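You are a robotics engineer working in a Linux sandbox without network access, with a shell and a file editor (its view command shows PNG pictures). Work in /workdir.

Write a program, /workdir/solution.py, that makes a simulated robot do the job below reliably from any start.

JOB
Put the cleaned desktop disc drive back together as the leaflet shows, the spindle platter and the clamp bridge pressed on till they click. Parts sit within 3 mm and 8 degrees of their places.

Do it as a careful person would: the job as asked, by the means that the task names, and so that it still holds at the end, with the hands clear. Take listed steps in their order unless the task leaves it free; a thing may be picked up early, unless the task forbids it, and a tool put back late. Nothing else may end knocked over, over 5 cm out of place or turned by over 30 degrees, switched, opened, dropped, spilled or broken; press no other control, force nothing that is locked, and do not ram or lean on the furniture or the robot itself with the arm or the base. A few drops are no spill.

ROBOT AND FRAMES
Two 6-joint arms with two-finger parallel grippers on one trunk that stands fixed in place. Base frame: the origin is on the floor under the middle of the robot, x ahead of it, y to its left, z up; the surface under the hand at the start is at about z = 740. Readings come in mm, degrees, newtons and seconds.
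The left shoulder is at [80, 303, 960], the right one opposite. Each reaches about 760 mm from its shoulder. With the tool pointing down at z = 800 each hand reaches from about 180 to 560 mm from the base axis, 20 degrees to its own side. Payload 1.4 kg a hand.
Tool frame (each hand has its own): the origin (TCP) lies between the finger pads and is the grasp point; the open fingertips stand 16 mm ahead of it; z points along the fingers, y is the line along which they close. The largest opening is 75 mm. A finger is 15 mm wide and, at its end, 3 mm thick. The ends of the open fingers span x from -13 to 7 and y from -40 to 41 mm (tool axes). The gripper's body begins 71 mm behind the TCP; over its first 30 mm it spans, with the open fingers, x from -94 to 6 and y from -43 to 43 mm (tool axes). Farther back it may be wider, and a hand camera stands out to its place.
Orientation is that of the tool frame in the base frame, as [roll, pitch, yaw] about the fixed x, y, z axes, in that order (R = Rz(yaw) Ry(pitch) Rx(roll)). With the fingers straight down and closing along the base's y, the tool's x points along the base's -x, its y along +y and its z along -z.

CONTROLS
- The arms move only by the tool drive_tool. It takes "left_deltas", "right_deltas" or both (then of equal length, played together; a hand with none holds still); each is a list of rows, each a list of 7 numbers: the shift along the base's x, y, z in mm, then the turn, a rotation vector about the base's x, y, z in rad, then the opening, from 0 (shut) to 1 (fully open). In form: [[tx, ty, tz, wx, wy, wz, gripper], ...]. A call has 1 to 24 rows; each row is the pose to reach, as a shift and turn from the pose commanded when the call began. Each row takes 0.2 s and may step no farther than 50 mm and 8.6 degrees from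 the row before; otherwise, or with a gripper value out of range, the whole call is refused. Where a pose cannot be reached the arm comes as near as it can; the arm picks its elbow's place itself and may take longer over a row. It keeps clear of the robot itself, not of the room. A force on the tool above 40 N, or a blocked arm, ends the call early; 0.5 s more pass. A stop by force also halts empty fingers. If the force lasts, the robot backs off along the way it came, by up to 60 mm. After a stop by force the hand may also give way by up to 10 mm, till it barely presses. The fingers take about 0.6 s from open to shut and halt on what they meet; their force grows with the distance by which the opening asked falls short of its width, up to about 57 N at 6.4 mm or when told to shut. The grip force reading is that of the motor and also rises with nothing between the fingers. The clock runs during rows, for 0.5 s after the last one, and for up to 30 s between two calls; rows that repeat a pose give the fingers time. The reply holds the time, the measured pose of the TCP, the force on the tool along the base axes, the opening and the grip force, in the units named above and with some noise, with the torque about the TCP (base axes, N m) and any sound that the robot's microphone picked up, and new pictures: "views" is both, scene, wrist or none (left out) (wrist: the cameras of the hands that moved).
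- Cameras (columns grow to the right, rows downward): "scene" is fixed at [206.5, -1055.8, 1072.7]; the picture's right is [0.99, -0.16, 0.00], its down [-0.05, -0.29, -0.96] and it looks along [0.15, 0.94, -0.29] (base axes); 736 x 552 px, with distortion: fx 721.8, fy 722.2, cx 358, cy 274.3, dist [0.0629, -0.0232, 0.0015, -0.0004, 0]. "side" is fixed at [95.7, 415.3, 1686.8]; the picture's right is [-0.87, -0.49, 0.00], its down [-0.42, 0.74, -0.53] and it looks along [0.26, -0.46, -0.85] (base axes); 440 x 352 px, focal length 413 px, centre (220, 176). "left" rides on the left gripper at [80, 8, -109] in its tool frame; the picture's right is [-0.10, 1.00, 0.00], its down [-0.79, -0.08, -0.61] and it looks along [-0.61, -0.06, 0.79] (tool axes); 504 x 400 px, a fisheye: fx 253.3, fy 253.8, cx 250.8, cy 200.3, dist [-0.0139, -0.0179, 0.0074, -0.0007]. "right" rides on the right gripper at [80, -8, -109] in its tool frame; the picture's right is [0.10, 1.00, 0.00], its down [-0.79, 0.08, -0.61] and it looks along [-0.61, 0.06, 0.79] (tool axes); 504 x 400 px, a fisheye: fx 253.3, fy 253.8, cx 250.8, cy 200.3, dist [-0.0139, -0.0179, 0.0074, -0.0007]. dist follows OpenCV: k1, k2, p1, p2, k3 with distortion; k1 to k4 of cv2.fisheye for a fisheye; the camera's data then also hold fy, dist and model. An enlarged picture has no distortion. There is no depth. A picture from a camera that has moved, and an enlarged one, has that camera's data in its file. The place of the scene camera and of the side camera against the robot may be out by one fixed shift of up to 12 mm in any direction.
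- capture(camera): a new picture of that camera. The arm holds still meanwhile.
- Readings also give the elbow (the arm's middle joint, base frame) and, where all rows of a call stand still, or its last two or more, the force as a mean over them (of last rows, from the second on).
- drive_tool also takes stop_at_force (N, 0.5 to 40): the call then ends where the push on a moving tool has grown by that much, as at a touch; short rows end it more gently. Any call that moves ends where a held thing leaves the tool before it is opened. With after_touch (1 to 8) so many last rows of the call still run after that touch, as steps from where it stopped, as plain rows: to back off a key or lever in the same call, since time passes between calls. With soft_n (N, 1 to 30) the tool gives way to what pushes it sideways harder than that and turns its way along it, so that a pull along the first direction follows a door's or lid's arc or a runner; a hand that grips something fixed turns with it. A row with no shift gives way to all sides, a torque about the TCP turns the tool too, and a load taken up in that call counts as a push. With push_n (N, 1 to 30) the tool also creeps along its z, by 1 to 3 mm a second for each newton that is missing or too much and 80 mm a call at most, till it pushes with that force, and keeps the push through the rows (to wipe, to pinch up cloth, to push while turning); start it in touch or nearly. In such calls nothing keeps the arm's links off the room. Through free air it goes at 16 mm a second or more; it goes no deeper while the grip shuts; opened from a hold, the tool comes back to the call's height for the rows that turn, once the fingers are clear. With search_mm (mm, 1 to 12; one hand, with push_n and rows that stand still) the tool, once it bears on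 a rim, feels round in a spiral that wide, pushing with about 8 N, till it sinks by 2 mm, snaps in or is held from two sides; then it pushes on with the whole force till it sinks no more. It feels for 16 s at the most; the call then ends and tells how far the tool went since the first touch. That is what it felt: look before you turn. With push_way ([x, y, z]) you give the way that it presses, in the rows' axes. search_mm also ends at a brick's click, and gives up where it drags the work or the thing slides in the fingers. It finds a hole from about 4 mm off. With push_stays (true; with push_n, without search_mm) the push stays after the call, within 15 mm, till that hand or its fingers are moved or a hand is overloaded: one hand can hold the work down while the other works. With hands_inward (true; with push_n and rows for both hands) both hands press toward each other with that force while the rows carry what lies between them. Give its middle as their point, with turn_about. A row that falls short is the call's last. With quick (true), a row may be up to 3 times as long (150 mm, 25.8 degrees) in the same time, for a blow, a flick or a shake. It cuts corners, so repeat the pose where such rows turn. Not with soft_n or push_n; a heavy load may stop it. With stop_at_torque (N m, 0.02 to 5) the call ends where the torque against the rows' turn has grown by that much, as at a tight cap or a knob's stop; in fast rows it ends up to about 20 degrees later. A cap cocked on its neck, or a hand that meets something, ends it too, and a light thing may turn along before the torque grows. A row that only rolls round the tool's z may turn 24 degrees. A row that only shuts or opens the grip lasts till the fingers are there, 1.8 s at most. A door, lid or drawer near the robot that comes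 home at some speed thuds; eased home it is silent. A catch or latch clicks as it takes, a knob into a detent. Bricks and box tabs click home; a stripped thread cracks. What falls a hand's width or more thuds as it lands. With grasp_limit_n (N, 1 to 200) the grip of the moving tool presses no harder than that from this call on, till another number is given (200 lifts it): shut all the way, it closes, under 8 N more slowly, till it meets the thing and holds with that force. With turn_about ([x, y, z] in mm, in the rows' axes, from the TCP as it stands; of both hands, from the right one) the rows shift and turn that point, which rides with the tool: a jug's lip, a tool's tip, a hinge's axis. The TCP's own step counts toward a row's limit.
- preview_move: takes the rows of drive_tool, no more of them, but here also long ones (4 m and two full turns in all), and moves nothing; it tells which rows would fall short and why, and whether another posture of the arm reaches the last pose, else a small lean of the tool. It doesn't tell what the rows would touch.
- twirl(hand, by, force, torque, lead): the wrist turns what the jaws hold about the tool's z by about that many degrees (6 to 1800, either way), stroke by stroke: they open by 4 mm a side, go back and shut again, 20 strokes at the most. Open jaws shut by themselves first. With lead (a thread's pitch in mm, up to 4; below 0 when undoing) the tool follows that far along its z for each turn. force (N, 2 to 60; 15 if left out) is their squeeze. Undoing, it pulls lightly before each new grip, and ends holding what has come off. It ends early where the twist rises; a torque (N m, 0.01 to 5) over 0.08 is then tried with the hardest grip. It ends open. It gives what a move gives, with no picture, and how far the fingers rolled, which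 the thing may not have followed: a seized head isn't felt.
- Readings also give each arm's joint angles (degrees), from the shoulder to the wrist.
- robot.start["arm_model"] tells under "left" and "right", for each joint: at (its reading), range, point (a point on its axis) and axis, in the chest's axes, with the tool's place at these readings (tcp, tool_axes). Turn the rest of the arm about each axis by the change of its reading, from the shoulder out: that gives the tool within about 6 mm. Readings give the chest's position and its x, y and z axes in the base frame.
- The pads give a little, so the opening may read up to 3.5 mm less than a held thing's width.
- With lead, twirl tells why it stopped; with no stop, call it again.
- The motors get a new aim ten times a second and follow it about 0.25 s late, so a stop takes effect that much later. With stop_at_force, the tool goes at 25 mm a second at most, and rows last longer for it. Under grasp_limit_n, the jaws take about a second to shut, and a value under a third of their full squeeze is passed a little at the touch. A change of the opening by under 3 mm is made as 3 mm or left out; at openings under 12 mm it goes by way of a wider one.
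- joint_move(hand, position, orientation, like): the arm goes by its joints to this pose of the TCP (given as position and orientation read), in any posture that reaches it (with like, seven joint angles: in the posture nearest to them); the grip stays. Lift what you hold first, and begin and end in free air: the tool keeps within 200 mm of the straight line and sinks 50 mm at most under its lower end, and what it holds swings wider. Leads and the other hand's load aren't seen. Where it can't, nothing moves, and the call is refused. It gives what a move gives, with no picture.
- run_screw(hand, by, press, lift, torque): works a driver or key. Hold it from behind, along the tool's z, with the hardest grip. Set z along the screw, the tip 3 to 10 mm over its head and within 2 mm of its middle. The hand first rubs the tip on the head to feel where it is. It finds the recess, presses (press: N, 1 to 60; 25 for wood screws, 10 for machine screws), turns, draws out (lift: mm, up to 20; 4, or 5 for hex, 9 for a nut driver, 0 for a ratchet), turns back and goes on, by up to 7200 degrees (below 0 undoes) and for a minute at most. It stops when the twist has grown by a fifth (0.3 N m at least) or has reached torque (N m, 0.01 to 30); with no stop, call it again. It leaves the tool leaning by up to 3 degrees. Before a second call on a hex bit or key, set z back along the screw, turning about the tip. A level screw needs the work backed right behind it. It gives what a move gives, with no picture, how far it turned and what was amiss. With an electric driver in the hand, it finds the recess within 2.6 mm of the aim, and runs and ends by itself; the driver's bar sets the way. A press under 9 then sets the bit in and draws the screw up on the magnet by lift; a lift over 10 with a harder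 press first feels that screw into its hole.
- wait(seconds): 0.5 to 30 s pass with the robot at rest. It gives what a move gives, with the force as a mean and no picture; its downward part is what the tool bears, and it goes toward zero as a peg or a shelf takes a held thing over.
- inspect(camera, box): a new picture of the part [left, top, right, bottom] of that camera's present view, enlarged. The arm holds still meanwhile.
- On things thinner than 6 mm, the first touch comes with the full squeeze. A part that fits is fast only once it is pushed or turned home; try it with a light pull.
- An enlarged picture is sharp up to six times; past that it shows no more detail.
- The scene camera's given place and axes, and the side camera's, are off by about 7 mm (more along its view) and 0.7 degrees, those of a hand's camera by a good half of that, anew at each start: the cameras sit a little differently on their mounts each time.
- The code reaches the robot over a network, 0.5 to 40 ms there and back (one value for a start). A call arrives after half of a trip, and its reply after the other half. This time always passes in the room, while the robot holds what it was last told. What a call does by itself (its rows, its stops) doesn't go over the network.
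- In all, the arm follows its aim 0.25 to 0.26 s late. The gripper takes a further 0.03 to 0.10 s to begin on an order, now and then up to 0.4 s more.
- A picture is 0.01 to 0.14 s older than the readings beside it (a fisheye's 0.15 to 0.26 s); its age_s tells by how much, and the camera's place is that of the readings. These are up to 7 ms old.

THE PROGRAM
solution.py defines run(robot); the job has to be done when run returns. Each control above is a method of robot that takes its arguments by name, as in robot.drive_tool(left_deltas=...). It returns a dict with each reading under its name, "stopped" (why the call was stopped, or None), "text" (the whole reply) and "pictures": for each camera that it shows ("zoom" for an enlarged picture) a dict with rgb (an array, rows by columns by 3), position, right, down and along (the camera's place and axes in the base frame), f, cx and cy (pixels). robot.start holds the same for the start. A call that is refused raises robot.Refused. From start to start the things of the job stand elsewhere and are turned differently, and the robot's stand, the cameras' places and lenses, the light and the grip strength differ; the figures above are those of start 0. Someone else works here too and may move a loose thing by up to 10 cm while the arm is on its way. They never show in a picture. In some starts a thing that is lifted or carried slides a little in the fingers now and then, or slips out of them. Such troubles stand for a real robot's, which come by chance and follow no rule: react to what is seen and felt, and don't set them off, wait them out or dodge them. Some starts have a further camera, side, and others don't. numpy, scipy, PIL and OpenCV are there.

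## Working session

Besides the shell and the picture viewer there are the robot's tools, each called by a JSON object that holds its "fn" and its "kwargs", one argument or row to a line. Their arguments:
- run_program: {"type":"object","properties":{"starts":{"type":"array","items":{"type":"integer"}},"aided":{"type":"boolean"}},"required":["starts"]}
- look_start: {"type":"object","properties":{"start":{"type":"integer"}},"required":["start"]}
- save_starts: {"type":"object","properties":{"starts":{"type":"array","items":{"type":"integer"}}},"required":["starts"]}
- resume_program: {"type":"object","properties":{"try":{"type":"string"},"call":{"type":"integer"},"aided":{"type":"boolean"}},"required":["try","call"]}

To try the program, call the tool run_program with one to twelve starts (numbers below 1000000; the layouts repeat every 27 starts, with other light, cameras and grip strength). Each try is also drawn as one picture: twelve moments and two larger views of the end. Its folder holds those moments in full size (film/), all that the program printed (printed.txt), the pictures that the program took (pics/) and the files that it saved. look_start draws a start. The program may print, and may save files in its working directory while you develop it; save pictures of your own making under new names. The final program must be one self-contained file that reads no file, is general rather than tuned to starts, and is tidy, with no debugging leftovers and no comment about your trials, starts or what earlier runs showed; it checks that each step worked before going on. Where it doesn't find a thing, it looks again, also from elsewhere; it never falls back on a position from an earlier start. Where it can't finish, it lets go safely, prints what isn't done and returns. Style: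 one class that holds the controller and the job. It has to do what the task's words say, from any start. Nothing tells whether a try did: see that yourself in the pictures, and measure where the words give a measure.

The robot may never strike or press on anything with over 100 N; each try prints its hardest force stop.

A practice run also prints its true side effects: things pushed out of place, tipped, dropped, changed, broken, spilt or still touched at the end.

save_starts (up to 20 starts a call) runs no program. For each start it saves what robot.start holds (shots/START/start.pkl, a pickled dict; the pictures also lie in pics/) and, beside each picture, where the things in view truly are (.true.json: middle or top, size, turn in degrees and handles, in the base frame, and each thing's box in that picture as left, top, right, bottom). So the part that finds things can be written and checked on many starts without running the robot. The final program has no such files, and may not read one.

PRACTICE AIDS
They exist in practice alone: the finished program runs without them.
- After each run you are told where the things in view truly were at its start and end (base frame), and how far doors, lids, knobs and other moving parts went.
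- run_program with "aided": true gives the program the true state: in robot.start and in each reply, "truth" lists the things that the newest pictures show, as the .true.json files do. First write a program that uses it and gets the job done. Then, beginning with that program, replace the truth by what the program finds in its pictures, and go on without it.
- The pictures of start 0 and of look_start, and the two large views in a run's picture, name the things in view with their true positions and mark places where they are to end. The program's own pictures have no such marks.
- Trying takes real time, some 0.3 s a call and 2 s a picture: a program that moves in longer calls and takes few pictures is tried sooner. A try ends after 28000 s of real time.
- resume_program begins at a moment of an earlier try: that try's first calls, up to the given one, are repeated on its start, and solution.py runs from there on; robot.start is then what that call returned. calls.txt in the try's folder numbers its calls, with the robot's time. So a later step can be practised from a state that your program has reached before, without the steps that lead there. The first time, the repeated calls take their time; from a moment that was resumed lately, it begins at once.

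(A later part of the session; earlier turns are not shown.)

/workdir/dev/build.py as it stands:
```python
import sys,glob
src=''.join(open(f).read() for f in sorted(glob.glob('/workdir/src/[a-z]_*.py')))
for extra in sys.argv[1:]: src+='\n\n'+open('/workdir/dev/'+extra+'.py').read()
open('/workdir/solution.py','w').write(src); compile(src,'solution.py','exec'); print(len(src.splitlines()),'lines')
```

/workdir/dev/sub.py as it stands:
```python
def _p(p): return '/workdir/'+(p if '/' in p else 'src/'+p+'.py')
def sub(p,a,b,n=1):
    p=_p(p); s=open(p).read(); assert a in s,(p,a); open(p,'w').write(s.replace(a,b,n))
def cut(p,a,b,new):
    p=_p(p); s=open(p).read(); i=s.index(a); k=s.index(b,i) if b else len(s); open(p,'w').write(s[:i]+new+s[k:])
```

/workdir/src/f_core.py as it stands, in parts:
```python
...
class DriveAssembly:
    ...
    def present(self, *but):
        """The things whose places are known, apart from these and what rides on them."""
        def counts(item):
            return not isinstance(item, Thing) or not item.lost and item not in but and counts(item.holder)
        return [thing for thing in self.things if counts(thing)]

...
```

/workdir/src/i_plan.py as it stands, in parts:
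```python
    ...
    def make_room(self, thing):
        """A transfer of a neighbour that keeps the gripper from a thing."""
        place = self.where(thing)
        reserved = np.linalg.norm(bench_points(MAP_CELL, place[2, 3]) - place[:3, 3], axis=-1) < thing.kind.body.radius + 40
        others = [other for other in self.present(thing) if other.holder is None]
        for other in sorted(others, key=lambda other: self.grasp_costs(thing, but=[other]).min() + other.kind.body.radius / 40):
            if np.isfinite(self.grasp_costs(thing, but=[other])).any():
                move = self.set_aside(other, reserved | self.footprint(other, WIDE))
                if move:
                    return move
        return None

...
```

{"fn": "run_program", "kwargs": {
  "starts": [12,21,25,26],
  "aided": true
}}

```text
start 12: the program ran to its end; ended at 127 s after 70 calls; force stops 0; side effects: none; picture: runs/034_start12/film.png
truly, at the start (base frame, mm): drive chassis middle [503.0, -100.0, 762.0], turned -92.0 degrees; controller board middle [627.0, -314.0, 753.0], turned -93.0 degrees; rubber damper middle [464.0, -401.0, 744.0], turned 28.0 degrees; rubber damper middle [623.0, -190.0, 744.0], turned 57.0 degrees; rubber damper middle [618.0, -240.0, 744.0], turned -133.0 degrees; rubber damper middle [313.0, -371.0, 744.0], turned 28.0 degrees; motor deck middle [507.0, -274.0, 758.0], turned 106.0 degrees; laser pickup middle [384.0, -538.0, 745.0], turned -40.0 degrees; large gear middle [350.0, -299.0, 747.0], turned -123.0 degrees; small gear middle [567.0, -502.0, 747.0], turned -166.0 degrees; medium gear middle [287.0, -196.0, 747.0], turned 168.0 degrees; disc loader middle [352.0, 93.0, 746.0], turned 178.0 degrees; clamp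 disc middle [373.0, -37.0, 746.0], turned 55.0 degrees; spindle platter middle [365.0, -442.0, 745.0], turned -119.0 degrees; clamp bridge middle [438.0, 275.0, 753.0], turned -8.0 degrees; antistatic pad middle [493.0, 100.0, 747.0], turned -90.0 degrees
truly, at the end (base frame, mm): drive chassis middle [460.0, -149.0, 762.0], turned 105.0 degrees; controller board middle [439.0, -198.0, 766.0], turned 101.0 degrees; rubber damper middle [464.0, -401.0, 744.0], turned 28.0 degrees; rubber damper middle [623.0, -190.0, 744.0], turned 57.0 degrees; rubber damper middle [313.0, -371.0, 744.0], turned 28.0 degrees; motor deck middle [511.0, -272.0, 758.0], turned 107.0 degrees; laser pickup middle [384.0, -538.0, 745.0], turned -40.0 degrees; large gear middle [350.0, -299.0, 747.0], turned -123.0 degrees; small gear middle [567.0, -502.0, 747.0], turned -166.0 degrees; medium gear middle [287.0, -196.0, 747.0], turned 168.0 degrees; disc loader middle [352.0, 93.0, 746.0], turned 178.0 degrees; clamp disc middle [373.0, -37.0, 746.0], turned 55.0 degrees; spindle platter middle [365.0, -442.0, 745.0], turned -119.0 degrees; clamp bridge middle [438.0, 275.0, 753.0], turned -8.0 degrees; antistatic pad middle [501.0, -293.0, 745.0], turned -104.0 degrees; antistatic pad middle [438.0, 275.0, 744.0], turned -98.0 degrees
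f009 Setback: the board is not where it should be.
 nearby board True [ 587.4 -318.9  749.1] tilt 2  cpu 1
 nearby board True [ 397.2 -219.5  735.4] tilt 15 in cpu 7
f020 Setback: there is no way to go on with the board.
f020 Setback: there is no way to go on with the board.
f020 Not fitted: board, damper, damper, damper, damper, yellow gear, red gear, white gear, deck, platter, pickup, l
moves 4 plunges 0 real 130 cpu 23

start 21: the program ran to its end; ended at 613 s after 457 calls; force stops 0; side effects: dd case on the floor; dd board on the floor; dd damper0 on the floor; dd damper1 on the floor; picture: runs/034_start21/film.png
truly, at the start (base frame, mm): drive chassis middle [454.0, -10.0, 762.0], turned 94.0 degrees; controller board middle [550.0, -380.0, 753.0], turned -126.0 degrees; rubber damper middle [464.0, -364.0, 744.0], turned 13.0 degrees; rubber damper middle [313.0, -369.0, 744.0], turned 78.0 degrees; rubber damper middle [573.0, -79.0, 744.0], turned -46.0 degrees; rubber damper middle [618.0, -262.0, 744.0], turned -11.0 degrees; motor deck middle [416.0, -259.0, 754.0], turned -36.0 degrees; laser pickup middle [467.0, -439.0, 745.0], turned -93.0 degrees; large gear middle [549.0, -157.0, 747.0], turned 77.0 degrees; small gear middle [560.0, -480.0, 747.0], turned 136.0 degrees; medium gear middle [314.0, -46.0, 747.0], turned 176.0 degrees; disc loader middle [546.0, 171.0, 756.0], turned -83.0 degrees; clamp disc middle [619.0, -100.0, 746.0], turned -21.0 degrees; spindle platter middle [409.0, -450.0, 745.0], turned 133.0 degrees; clamp bridge middle [471.0, 293.0, 753.0], turned -7.0 degrees; antistatic pad middle [471.0, 293.0, 744.0], turned -97.0 degrees
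truly, at the end (base frame, mm): drive chassis middle [270.0, 983.0, 21.0], turned -54.0 degrees; controller board middle [447.0, 660.0, 4.0], turned -16.0 degrees; rubber damper middle [368.0, 856.0, 4.0], turned -173.0 degrees; rubber damper middle [573.0, -79.0, 744.0], turned -46.0 degrees; rubber damper middle [618.0, -262.0, 744.0], turned -11.0 degrees; motor deck middle [416.0, -259.0, 754.0], turned -36.0 degrees; laser pickup middle [467.0, -439.0, 745.0], turned -93.0 degrees; large gear middle [549.0, -157.0, 747.0], turned 77.0 degrees; small gear middle [560.0, -480.0, 747.0], turned 136.0 degrees; medium gear middle [314.0, -46.0, 747.0], turned 176.0 degrees; disc loader middle [546.0, 171.0, 756.0], turned -83.0 degrees; clamp disc middle [619.0, -100.0, 746.0], turned -21.0 degrees; spindle platter middle [409.0, -450.0, 745.0], turned 133.0 degrees; clamp bridge middle [471.0, 293.0, 753.0], turned -7.0 degrees; antistatic pad middle [471.0, 293.0, 744.0], turned -97.0 degrees; antistatic pad middle [501.0, -259.0, 745.0], turned -77.0 degrees
 nearby board True [451.1 -86.6 766.2] tilt 0 in cpu 3
f014 Setback: the board is not where it should be.
 nearby board True [437.7 -76.4 753.1] tilt 19  cpu 1
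 nearby damper True [ 425.5 -144.1  740. ] tilt 0  cpu 0
 nearby damper True [399.1 -66.7 750.5] tilt 10 in cpu 12
f084 Setback: the damper is not where it should be.
 nearby damper True [401.  -63.4 739.9] tilt 9 in cpu 9
f095 Setback: the damper was not gripped well.
f164 Setback: the left arm was stopped (stopped in row 5 (left hand): the held thing left the tool; the commanded p
f166 Setback: the chassis is not where it should be.
 nearby chassis False [488.1 504.8 740. ] tilt 0  cpu 10
f169 Setback: there is no way to go on with the damper.
f169 Not fitted: damper, damper, damper, yellow gear, red gear, white gear, deck, platter, pickup, loader, bridge, 
moves 20 plunges 5 real 819 cpu 86

start 25: the program ran to its end; ended at 909 s after 684 calls; force stops 0; side effects: none; picture: runs/034_start25/film.png
truly, at the start (base frame, mm): drive chassis middle [515.0, -62.0, 762.0], turned 23.0 degrees; controller board middle [516.0, -409.0, 753.0], turned -91.0 degrees; rubber damper middle [375.0, -143.0, 744.0], turned 121.0 degrees; rubber damper middle [284.0, -30.0, 744.0], turned 19.0 degrees; rubber damper middle [416.0, -380.0, 744.0], turned -159.0 degrees; rubber damper middle [479.0, -355.0, 744.0], turned 35.0 degrees; motor deck middle [492.0, -267.0, 758.0], turned -94.0 degrees; laser pickup middle [509.0, -536.0, 745.0], turned -48.0 degrees; large gear middle [325.0, -345.0, 747.0], turned 115.0 degrees; small gear middle [352.0, -85.0, 747.0], turned 127.0 degrees; medium gear middle [358.0, -33.0, 747.0], turned -119.0 degrees; disc loader middle [473.0, 135.0, 756.0], turned -90.0 degrees; clamp disc middle [331.0, 27.0, 746.0], turned -112.0 degrees; spindle platter middle [318.0, -409.0, 745.0], turned -116.0 degrees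; clamp bridge middle [560.0, 284.0, 753.0], turned -34.0 degrees; antistatic pad middle [477.0, 135.0, 747.0], turned -90.0 degrees
truly, at the end (base frame, mm): drive chassis middle [377.0, -523.0, 762.0], turned -101.0 degrees; controller board middle [397.0, -526.0, 748.0], turned -101.0 degrees; rubber damper middle [375.0, -143.0, 744.0], turned 121.0 degrees; rubber damper middle [431.0, -572.0, 748.0], turned 132.0 degrees; rubber damper middle [390.0, -546.0, 752.0], turned -167.0 degrees; rubber damper middle [445.0, -498.0, 748.0], turned 139.0 degrees; motor deck middle [492.0, -267.0, 758.0], turned -94.0 degrees; laser pickup middle [509.0, -536.0, 745.0], turned -48.0 degrees; large gear middle [325.0, -345.0, 747.0], turned 115.0 degrees; small gear middle [352.0, -85.0, 747.0], turned 127.0 degrees; medium gear middle [358.0, -33.0, 747.0], turned -119.0 degrees; disc loader middle [473.0, 135.0, 756.0], turned -90.0 degrees; clamp disc middle [331.0, 27.0, 746.0], turned -112.0 degrees; spindle platter middle [318.0, -409.0, 745.0], turned -116.0 degrees; clamp bridge middle [560.0, 284.0, 753.0], turned -34.0 degrees; antistatic pad middle [521.0, -410.0, 744.0], turned -92.0 degrees
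truly, parts that move: flat return box lid flap turns from 90 (shut) to 0 (open) degrees: 0 at the start, 0 to 0 on the way, 0 at the end
 nearby board True [ 507.7 -150.6  759.6] tilt 37 in cpu 3
 nearby damper True [ 542.2 -124.5  743.2] tilt 0 in cpu 4
 nearby damper True [ 489.7 -138.   743.2] tilt 1 in cpu 4
 nearby damper True [ 469.5 -108.7  753.5] tilt 19 in cpu 10
f079 Setback: the damper is not where it should be.
 nearby damper True [ 473.2 -106.3  740.7] tilt 20 in cpu 4
f221 Not fitted: damper, damper, yellow gear, red gear, white gear, deck, platter, pickup, loader, bridge, clamp.
moves 37 plunges 3 real 1546 cpu 96

start 26: the program ran to its end; ended at 1117 s after 787 calls; force stops 0; side effects: none; picture: runs/034_start26/film.png
truly, at the start (base frame, mm): drive chassis middle [461.0, 25.0, 762.0], turned 100.0 degrees; controller board middle [538.0, -316.0, 753.0], turned -99.0 degrees; rubber damper middle [259.0, -220.0, 744.0], turned -137.0 degrees; rubber damper middle [343.0, 24.0, 744.0], turned 94.0 degrees; rubber damper middle [307.0, -63.0, 744.0], turned -99.0 degrees; rubber damper middle [306.0, -488.0, 744.0], turned -45.0 degrees; motor deck middle [461.0, -198.0, 758.0], turned -156.0 degrees; laser pickup middle [422.0, -310.0, 745.0], turned 94.0 degrees; large gear middle [359.0, -201.0, 747.0], turned -87.0 degrees; small gear middle [323.0, -360.0, 747.0], turned 41.0 degrees; medium gear middle [576.0, -162.0, 747.0], turned 106.0 degrees; disc loader middle [456.0, 215.0, 756.0], turned -87.0 degrees; clamp disc middle [251.0, 47.0, 746.0], turned 107.0 degrees; spindle platter middle [524.0, -100.0, 745.0], turned -144.0 degrees; clamp bridge middle [526.0, 359.0, 753.0], turned -18.0 degrees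; antistatic pad middle [493.0, -185.0, 745.0], turned -90.0 degrees
truly, at the end (base frame, mm): drive chassis middle [451.0, -1.0, 762.0], turned 140.0 degrees; controller board middle [438.0, -16.0, 748.0], turned 140.0 degrees; rubber damper middle [403.0, -102.0, 746.0], turned -7.0 degrees; motor deck middle [438.0, -15.0, 762.0], turned 140.0 degrees; laser pickup middle [422.0, -75.0, 766.0], turned 139.0 degrees; large gear middle [512.0, 23.0, 751.0], turned -132.0 degrees; small gear middle [489.0, 42.0, 751.0], turned 118.0 degrees; medium gear middle [470.0, 59.0, 751.0], turned 39.0 degrees; disc loader middle [456.0, 215.0, 756.0], turned -87.0 degrees; clamp disc middle [251.0, 47.0, 746.0], turned 107.0 degrees; spindle platter middle [455.0, 6.0, 769.0], turned -140.0 degrees; clamp bridge middle [526.0, 359.0, 753.0], turned -18.0 degrees; antistatic pad middle [526.0, 359.0, 744.0], turned -108.0 degrees; antistatic pad middle [460.0, 215.0, 747.0], turned -87.0 degrees; antistatic pad middle [538.0, -316.0, 744.0], turned -99.0 degrees; flat return box lid flap middle [418.0, -657.0, 741.0], turned to 0.0 degrees (shut 90.0, open 0.0)
truly, parts that move: flat return box lid flap turns from 90 (shut) to 0 (open) degrees: 0 at the start, 0 to 0 on the way, 0 at the end
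 nearby board True [441.5 -30.1 748.8] tilt 10 in cpu 3
 nearby damper True [ 402.5 -101.8  745.3] tilt 18  cpu 8
 nearby damper True [375.6 -17.2 743.1] tilt 2 in cpu 4
 nearby damper True [432.5 -71.6 755.4] tilt 6 in cpu 4
f107 Setback: the damper is not where it should be.
 nearby damper True [453.5 -58.2 748.2] tilt 19 in cpu 4
f111 Setback: the damper is not where it should be.
 nearby damper True [492.2  -8.8 743.3] tilt 1 in cpu 5
 nearby damper True [445.   30.5 743. ] tilt 0 in cpu 4
 nearby yellow gear True [480.9  33.6 748. ] tilt 28 in cpu 3
f142 Setback: the yellow gear is not where it should be.
 nearby yellow gear True [481.5  33.  746.1] tilt 28 in cpu 2
 nearby red gear True [471.8  10.7 743. ] tilt 0 in cpu 3
 nearby white gear True [497.8   1.6 747.1] tilt 36 in cpu 7
 nearby deck True [446.  -59.7 769.6] tilt 2  cpu 1
 nearby platter True [474.1 -25.  756.8] tilt 1 in cpu 3
 nearby pickup False [414.8 -93.6 783.3] tilt 2  cpu 17
f293 Setback: there is no way to go on with the pickup.
f299 Setback: there is no way to go on with the pickup.
f305 Setback: there is no way to go on with the pickup.
f305 Not fitted: pickup, loader, bridge, clamp.
moves 26 plunges 10 real 1414 cpu 173
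```

```bash
cd /workdir; for s in 12 21; do echo "--- $s"; grep -n -E "^==|   !|Setback|seated|SLI|DROP|nearby|^\[\(" runs/034_start$s/log.txt | cut -c1-230 | head -60; done
```

```text
--- 12
3:== chassis R0 w3 >(416,-154,100) [1.6] t=0 real 9 call 2
12:== board R35 w26 >(398,-374,-80) [3.9] t=43 real 55 call 22
15:f009 Setback: the board is not where it should be.
17: nearby board True [ 587.4 -318.9  749.1] tilt 2  cpu 1
18:[('controller board', [627.0, -314.0, 753.0], 0)]
19:== board R28 w26 >(398,-352,-80) [3.5] t=56 real 66 call 30
28:== board R0 w14 SEAT [0.8] t=79 real 86 call 48
34:  DROP board [ 387.5 -225.8  778.9]
35:Setback: the board was dropped.
38: nearby board True [ 397.2 -219.5  735.4] tilt 15 in cpu 7
39:[('controller board', [439.0, -198.0, 766.0], 42)]
40:f020 Setback: there is no way to go on with the board.
41:f020 Setback: there is no way to go on with the board.
--- 21
3:== chassis R10 w14 >(434,-22,160) [0.3] t=0 real 11 call 2
12:== board R10 w14 SEAT [0.8] t=33 real 42 call 20
18:  DROP board [443.1 -77.2 785.8]
19:Setback: the board was dropped.
22: nearby board True [451.1 -86.6 766.2] tilt 0 in cpu 3
23:[('controller board', [440.0, -77.0, 759.0], 27)]
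24:== board R0 w26 SEAT [0.1] t=54 real 68 call 37
27:f014 Setback: the board is not where it should be.
29: nearby board True [437.7 -76.4 753.1] tilt 19  cpu 1
30:[('controller board', [440.0, -77.0, 759.0], 27)]
31:== board R-10 w14 SEAT [0.9] t=68 real 79 call 45
60:  seated board [-0.1 -0.1  0.9  0.  -0.2 -0. ]
61:== damper R-10 w13 SEAT [0.6] t=96 real 112 call 79
67:  DROP damper [ 424.  -144.7  780.9]
68:Setback: the damper was dropped.
72: nearby damper True [ 425.5 -144.1  740. ] tilt 0  cpu 0
73:[('rubber damper', [464.0, -364.0, 744.0], 0), ('rubber damper', [425.0, -145.0, 744.0], 0), ('rubber damper', [573.0, -79.0, 744.0], 0), ('rubber damper', [618.0, -262.0, 744.0], 0)]
74:== damper R-10 w13 SEAT [0.7] t=125 real 138 call 98
163:  seated damper [ -0.5  -0.    1.7  -0.1   0.2 -36.2]
164:== damper R0 w13 SEAT [0.9] t=194 real 230 call 181
170:  DROP damper [392.8 -90.2 782.9]
171:Setback: the damper was dropped.
178: nearby damper True [399.1 -66.7 750.5] tilt 10 in cpu 12
179:[('rubber damper', [450.0, -93.0, 748.0], 0), ('rubber damper', [399.0, -69.0, 751.0], 108), ('rubber damper', [573.0, -79.0, 744.0], 0), ('rubber damper', [618.0, -262.0, 744.0], 0)]
180:== damper R10 w13 SEAT [1.0] t=236 real 275 call 207
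183:f084 Setback: the damper is not where it should be.
189: nearby damper True [401.  -63.4 739.9] tilt 9 in cpu 9
190:[('rubber damper', [450.0, -93.0, 748.0], 0), ('rubber damper', [399.0, -69.0, 751.0], 108), ('rubber damper', [573.0, -79.0, 744.0], 0), ('rubber damper', [618.0, -262.0, 744.0], 0)]
191:== damper L41 w13 >(326,0,0) [6.0] t=259 real 302 call 222
199:f095 Setback: the damper was not gripped well.
200:== chassis R0 w14 >(290,-176,140) [2.8] t=296 real 325 call 241
209:== chassis R10 w14 >(470,-44,140) [3.0] t=328 real 355 call 260
218:== chassis R10 w14 >(290,66,119) [2.9] t=350 real 385 call 277
227:== chassis R0 w14 >(434,-88,80) [2.8] t=372 real 425 call 294
236:== chassis R0 w14 >(362,88,100) [2.9] t=394 real 466 call 310
245:== chassis L0 w14 >(290,264,119) [2.9] t=414 real 506 call 326
254:== chassis L0 w14 >(344,66,59) [2.8] t=444 real 551 call 344
263:== chassis L0 w14 >(290,264,100) [2.8] t=465 real 591 call 360
274:  SLID chassis [ 0.  -1.2 -7.3] [-2.4 -0.3 -0.5]
277:== chassis L0 w14 >(308,440,100) [2.7] t=489 real 630 call 377
286:  SLID chassis [  3.7   1.6 -15.6] [ 0.9 -0.2  0. ]
295:== chassis L10 w14 >(488,506,100) [2.7] t=515 real 677 call 394
311:   ! stopped in row 5 (left hand): the held thing left the tool; the commanded pose is now the measured one ['heard: thud']
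312:f164 Setback: the left arm was stopped (stopped in row 5 (left hand): the held thing left the tool; the commanded p
313:== chassis L20 w14 >(308,396,119) [3.0] t=539 real 725 call 410
314:   ! None ['heard: thud']
317:f166 Setback: the chassis is not where it should be.
320: nearby chassis False [488.1 504.8 740. ] tilt 0  cpu 10
321:[('drive chassis', [270.0, 983.0, 21.0], 174)]
323:f169 Setback: there is no way to go on with the damper.
```

View /workdir/runs/034_start21/film.png

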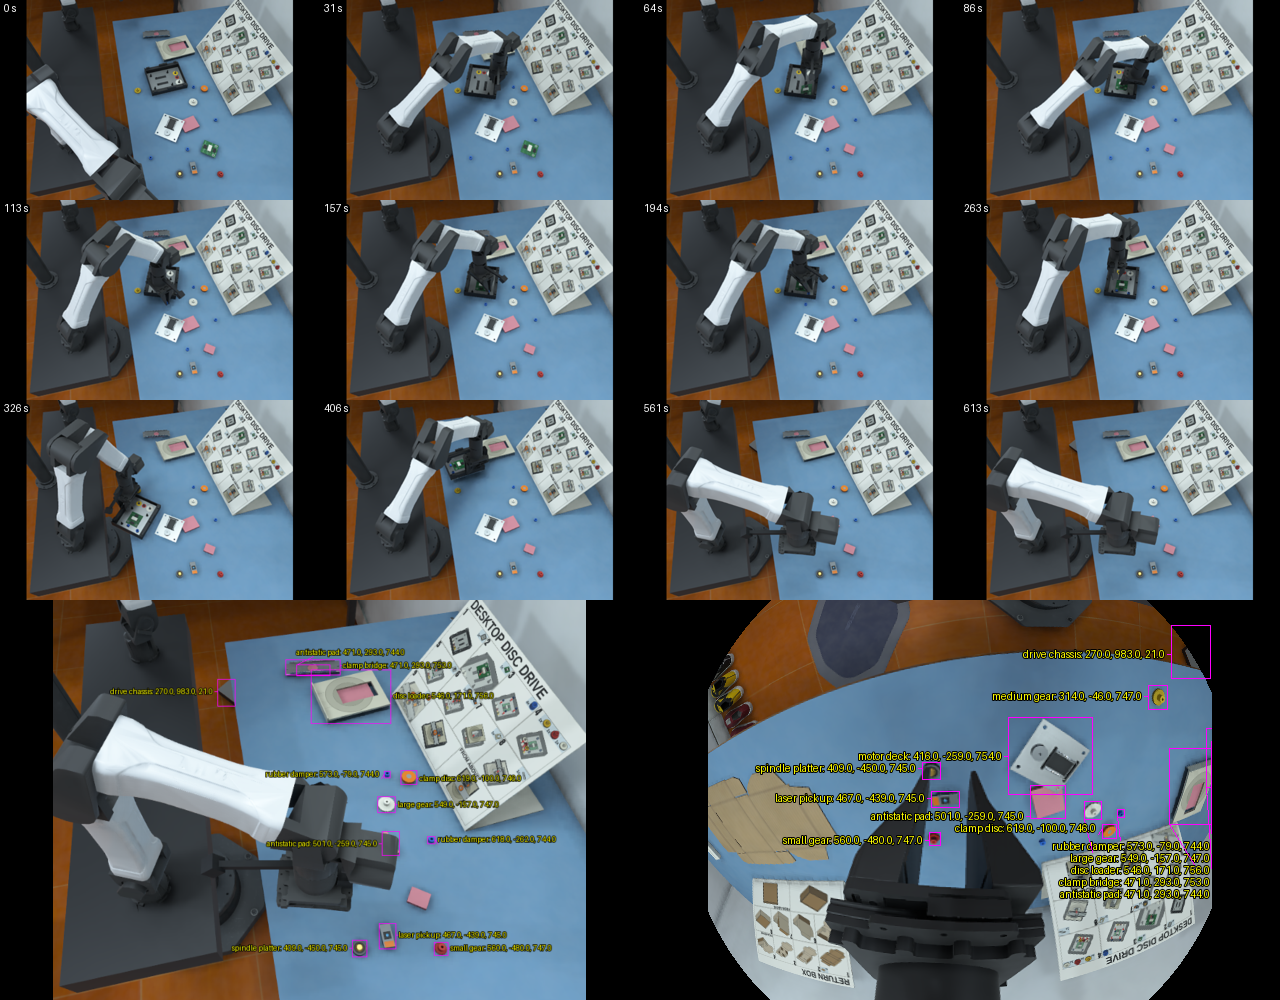

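```bash
cd /workdir; export OMP_NUM_THREADS=1 OPENBLAS_NUM_THREADS=1; cat > /tmp/e.py <<'E'
exec(open('/workdir/dev/sub.py').read())
sub('i_plan','others = [other for other in self.present(thing) if other.holder is None]','others = [other for other in self.present(thing) if other.holder is None and other is not thing.holder]')
E
python3 /tmp/e.py; for s in 25 26; do echo "--- $s"; grep -n -E "^==|   !|Setback|seated|SLI|DROP|nearby|^\[\(" runs/034_start$s/log.txt | cut -c1-200 | sed -n '1,75p' | grep -v "== chassis"; done; python3 dev/build.py debug x9
```

```text
--- 25
12:== board R10 w26 SEAT [0.3] t=42 real 50 call 22
18:  DROP board [ 504.7 -154.6  779.7]
19:Setback: the board was dropped.
21: nearby board True [ 507.7 -150.6  759.6] tilt 37 in cpu 3
22:[('controller board', [506.0, -149.0, 766.0], 38)]
23:== board R28 w14 SEAT [2.4] t=64 real 72 call 40
51:  seated board [ 0.4 -0.4  0.3 -0.1 -0.3 -0.1]
52:== damper R20 w13 SEAT [1.7] t=98 real 105 call 74
58:  DROP damper [ 545.  -126.2  781.9]
59:Setback: the damper was dropped.
61: nearby damper True [ 542.2 -124.5  743.2] tilt 0 in cpu 4
62:[('rubber damper', [375.0, -143.0, 744.0], 0), ('rubber damper', [284.0, -30.0, 744.0], 0), ('rubber damper', [416.0, -380.0, 744.0], 0), ('rubber damper', [544.0, -126.0, 747.0], 0)]
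63:== damper R35 w13 SEAT [4.6] t=120 real 132 call 90
96:  seated damper [   0.4    0.1    0.2   -0.1    0.6 -119.7]
97:== damper R-10 w13 SEAT [0.6] t=155 real 168 call 125
103:  DROP damper [ 490.3 -138.7  784.2]
104:Setback: the damper was dropped.
108: nearby damper True [ 489.7 -138.   743.2] tilt 1 in cpu 4
109:[('rubber damper', [375.0, -143.0, 744.0], 0), ('rubber damper', [490.0, -138.0, 747.0], 0), ('rubber damper', [416.0, -380.0, 744.0], 0), ('rubber damper', [557.0, -87.0, 748.0], 0)]
110:== damper R0 w13 SEAT [1.0] t=177 real 194 call 142
143:  seated damper [   0.5   -0.2   -0.    -0.2   -0.2 -119.4]
144:== damper R20 w13 SEAT [0.9] t=212 real 235 call 176
150:  DROP damper [473.5 -97.1 779.4]
151:Setback: the damper was dropped.
156: nearby damper True [ 469.5 -108.7  753.5] tilt 19 in cpu 10
157:[('rubber damper', [375.0, -143.0, 744.0], 0), ('rubber damper', [519.0, -153.0, 748.0], 0), ('rubber damper', [469.0, -107.0, 752.0], 90), ('rubber damper', [557.0, -87.0, 748.0], 0)]
158:== damper R-10 w13 SEAT [0.9] t=245 real 274 call 198
161:f079 Setback: the damper is not where it should be.
164: nearby damper True [ 473.2 -106.3  740.7] tilt 20 in cpu 4
165:[('rubber damper', [375.0, -143.0, 744.0], 0), ('rubber damper', [519.0, -153.0, 748.0], 0), ('rubber damper', [469.0, -107.0, 752.0], 90), ('rubber damper', [557.0, -87.0, 748.0], 0)]
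--- 26
3:== damper R10 w13 >(308,22,0) [2.3] t=0 real 12 call 2
8:  SLID damper [-0.3  1.   2.8] [-2.8  5.8  4.3]
11:  SLID damper [-0.9  0.2 -1.1] [-3.3  2.8  3.2]
23:== board R0 w14 SEAT [0.8] t=62 real 71 call 39
29:  DROP board [441.7 -31.9 780. ]
30:Setback: the board was dropped.
32: nearby board True [441.5 -30.1 748.8] tilt 10 in cpu 3
33:[('controller board', [442.0, -30.0, 753.0], 10)]
34:== board L10 w14 SEAT [0.7] t=84 real 95 call 55
62:  seated board [ 0.8  0.1  0.7  0.1 -0.3  0. ]
63:== damper R-10 w13 SEAT [0.5] t=125 real 134 call 91
69:  DROP damper [ 430.  -103.9  784.4]
70:Setback: the damper was dropped.
79: nearby damper True [ 402.5 -101.8  745.3] tilt 18  cpu 8
80:[('rubber damper', [259.0, -220.0, 744.0], 0), ('rubber damper', [343.0, 24.0, 744.0], 0), ('rubber damper', [304.0, 23.0, 744.0], 0), ('rubber damper', [403.0, -102.0, 746.0], 90)]
81:== damper R-10 w13 SEAT [0.6] t=165 real 178 call 118
114:  seated damper [   0.     0.1    0.3    0.     0.1 -155.3]
115:== damper R-10 w13 SEAT [0.5] t=200 real 216 call 151
121:  DROP damper [375.7 -17.6 783.3]
122:Setback: the damper was dropped.
126: nearby damper True [375.6 -17.2 743.1] tilt 2 in cpu 4
127:[('rubber damper', [259.0, -220.0, 744.0], 0), ('rubber damper', [376.0, -18.0, 748.0], 6), ('rubber damper', [440.0, -73.0, 748.0], 0), ('rubber damper', [403.0, -102.0, 746.0], 90)]
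128:== damper L0 w13 SEAT [1.7] t=222 real 244 call 170
163:  seated damper [   0.6    0.3    0.3    0.     0.3 -131.1]
164:== damper R0 w13 SEAT [1.1] t=265 real 283 call 206
170:  DROP damper [456.5 -40.6 781.9]
171:Setback: the damper was dropped.
174: nearby damper True [432.5 -71.6 755.4] tilt 6 in cpu 4
175:[('rubber damper', [455.0, -57.0, 749.0], 90), ('rubber damper', [381.0, -24.0, 748.0], 0), ('rubber damper', [440.0, -73.0, 748.0], 0), ('rubber damper', [403.0, -102.0, 746.0], 90)]
176:== damper L20 w13 SEAT [1.9] t=297 real 313 call 226
209:  seated damper [ -0.   -0.2   0.2   0.5   0.2 167.1]
210:== damper R10 w13 SEAT [0.7] t=341 real 355 call 261
213:f107 Setback: the damper is not where it should be.
216: nearby damper True [453.5 -58.2 748.2] tilt 19 in cpu 4
217:[('rubber damper', [455.0, -57.0, 749.0], 90), ('rubber damper', [381.0, -24.0, 748.0], 0), ('rubber damper', [494.0, -8.0, 748.0], 0), ('rubber damper', [403.0, -102.0, 746.0], 90)]
218:== damper L0 w13 SEAT [1.1] t=356 real 374 call 272
221:f111 Setback: the damper is not where it should be.
224: nearby damper True [492.2  -8.8 743.3] tilt 1 in cpu 5
225:[('rubber damper', [455.0, -57.0, 749.0], 90), ('rubber damper', [381.0, -24.0, 748.0], 0), ('rubber damper', [494.0, -8.0, 748.0], 0), ('rubber damper', [403.0, -102.0, 746.0], 90)]
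226:== damper R20 w13 SEAT [2.0] t=385 real 405 call 285
232:  DROP damper [446.2  29.8 780.3]
233:Setback: the damper was dropped.
236: nearby damper True [445.   30.5 743. ] tilt 0 in cpu 4
237:[('rubber damper', [455.0, -57.0, 749.0], 90), ('rubber damper', [381.0, -24.0, 748.0], 0), ('rubber damper', [446.0, 29.0, 747.0], 0), ('rubber damper', [403.0, -102.0, 746.0], 90)]
238:== damper L10 w13 SEAT [0.2] t=418 real 447 call 304
271:  seated damper [   0.7    0.     0.3    0.1    0.1 -119.4]
272:== yellow gear R20 w13 SEAT [1.0] t=452 real 501 call 337
278:  DROP yellow gear [479.4  31.9 782.6]
279:Setback: the yellow gear was dropped.
281: nearby yellow gear True [480.9  33.6 748. ] tilt 28 in cpu 3
282:[('medium gear', [477.0, 31.0, 758.0], 38)]
283:== yellow gear L10 w13 SEAT [0.4] t=492 real 544 call 360
286:f142 Setback: the yellow gear is not where it should be.
288: nearby yellow gear True [481.5  33.  746.1] tilt 28 in cpu 2
289:[('medium gear', [477.0, 31.0, 758.0], 38)]
290:== yellow gear L0 w13 SEAT [0.4] t=507 real 564 call 368
301:  SLID yellow gear [ 2.4  7.5 -1.5] [28.6 -8.  -0.1]
331:  seated yellow gear [  -0.2   -0.1    0.2   -0.1    0.1 -106.7]
332:== red gear R20 w13 SEAT [1.1] t=552 real 631 call 407
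338:  DROP red gear [472.5   9.1 782.8]
339:Setback: the red gear was dropped.
343: nearby red gear True [471.8  10.7 743. ] tilt 0 in cpu 3
344:[('small gear', [473.0, 10.0, 750.0], 0)]
345:== red gear L10 w13 SEAT [0.2] t=585 real 675 call 426
376:  seated red gear [  0.7   0.3   0.4   0.1  -0.2 -23.9]
377:== white gear R20 w13 SEAT [1.3] t=618 real 723 call 458
383:  DROP white gear [499.3   7.9 785. ]
384:Setback: the white gear was dropped.
394: nearby white gear True [497.8   1.6 747.1] tilt 36 in cpu 7
395:[('large gear', [496.0, 8.0, 760.0], 36)]
396:== white gear L20 w13 SEAT [1.0] t=678 real 797 call 491
440:  seated white gear [ -0.    0.2   0.4   0.    0.1 107.3]
441:== deck R10 w26 SEAT [0.7] t=716 real 865 call 523
447:  DROP deck [443.5 -59.8 793.5]
2035 lines
```

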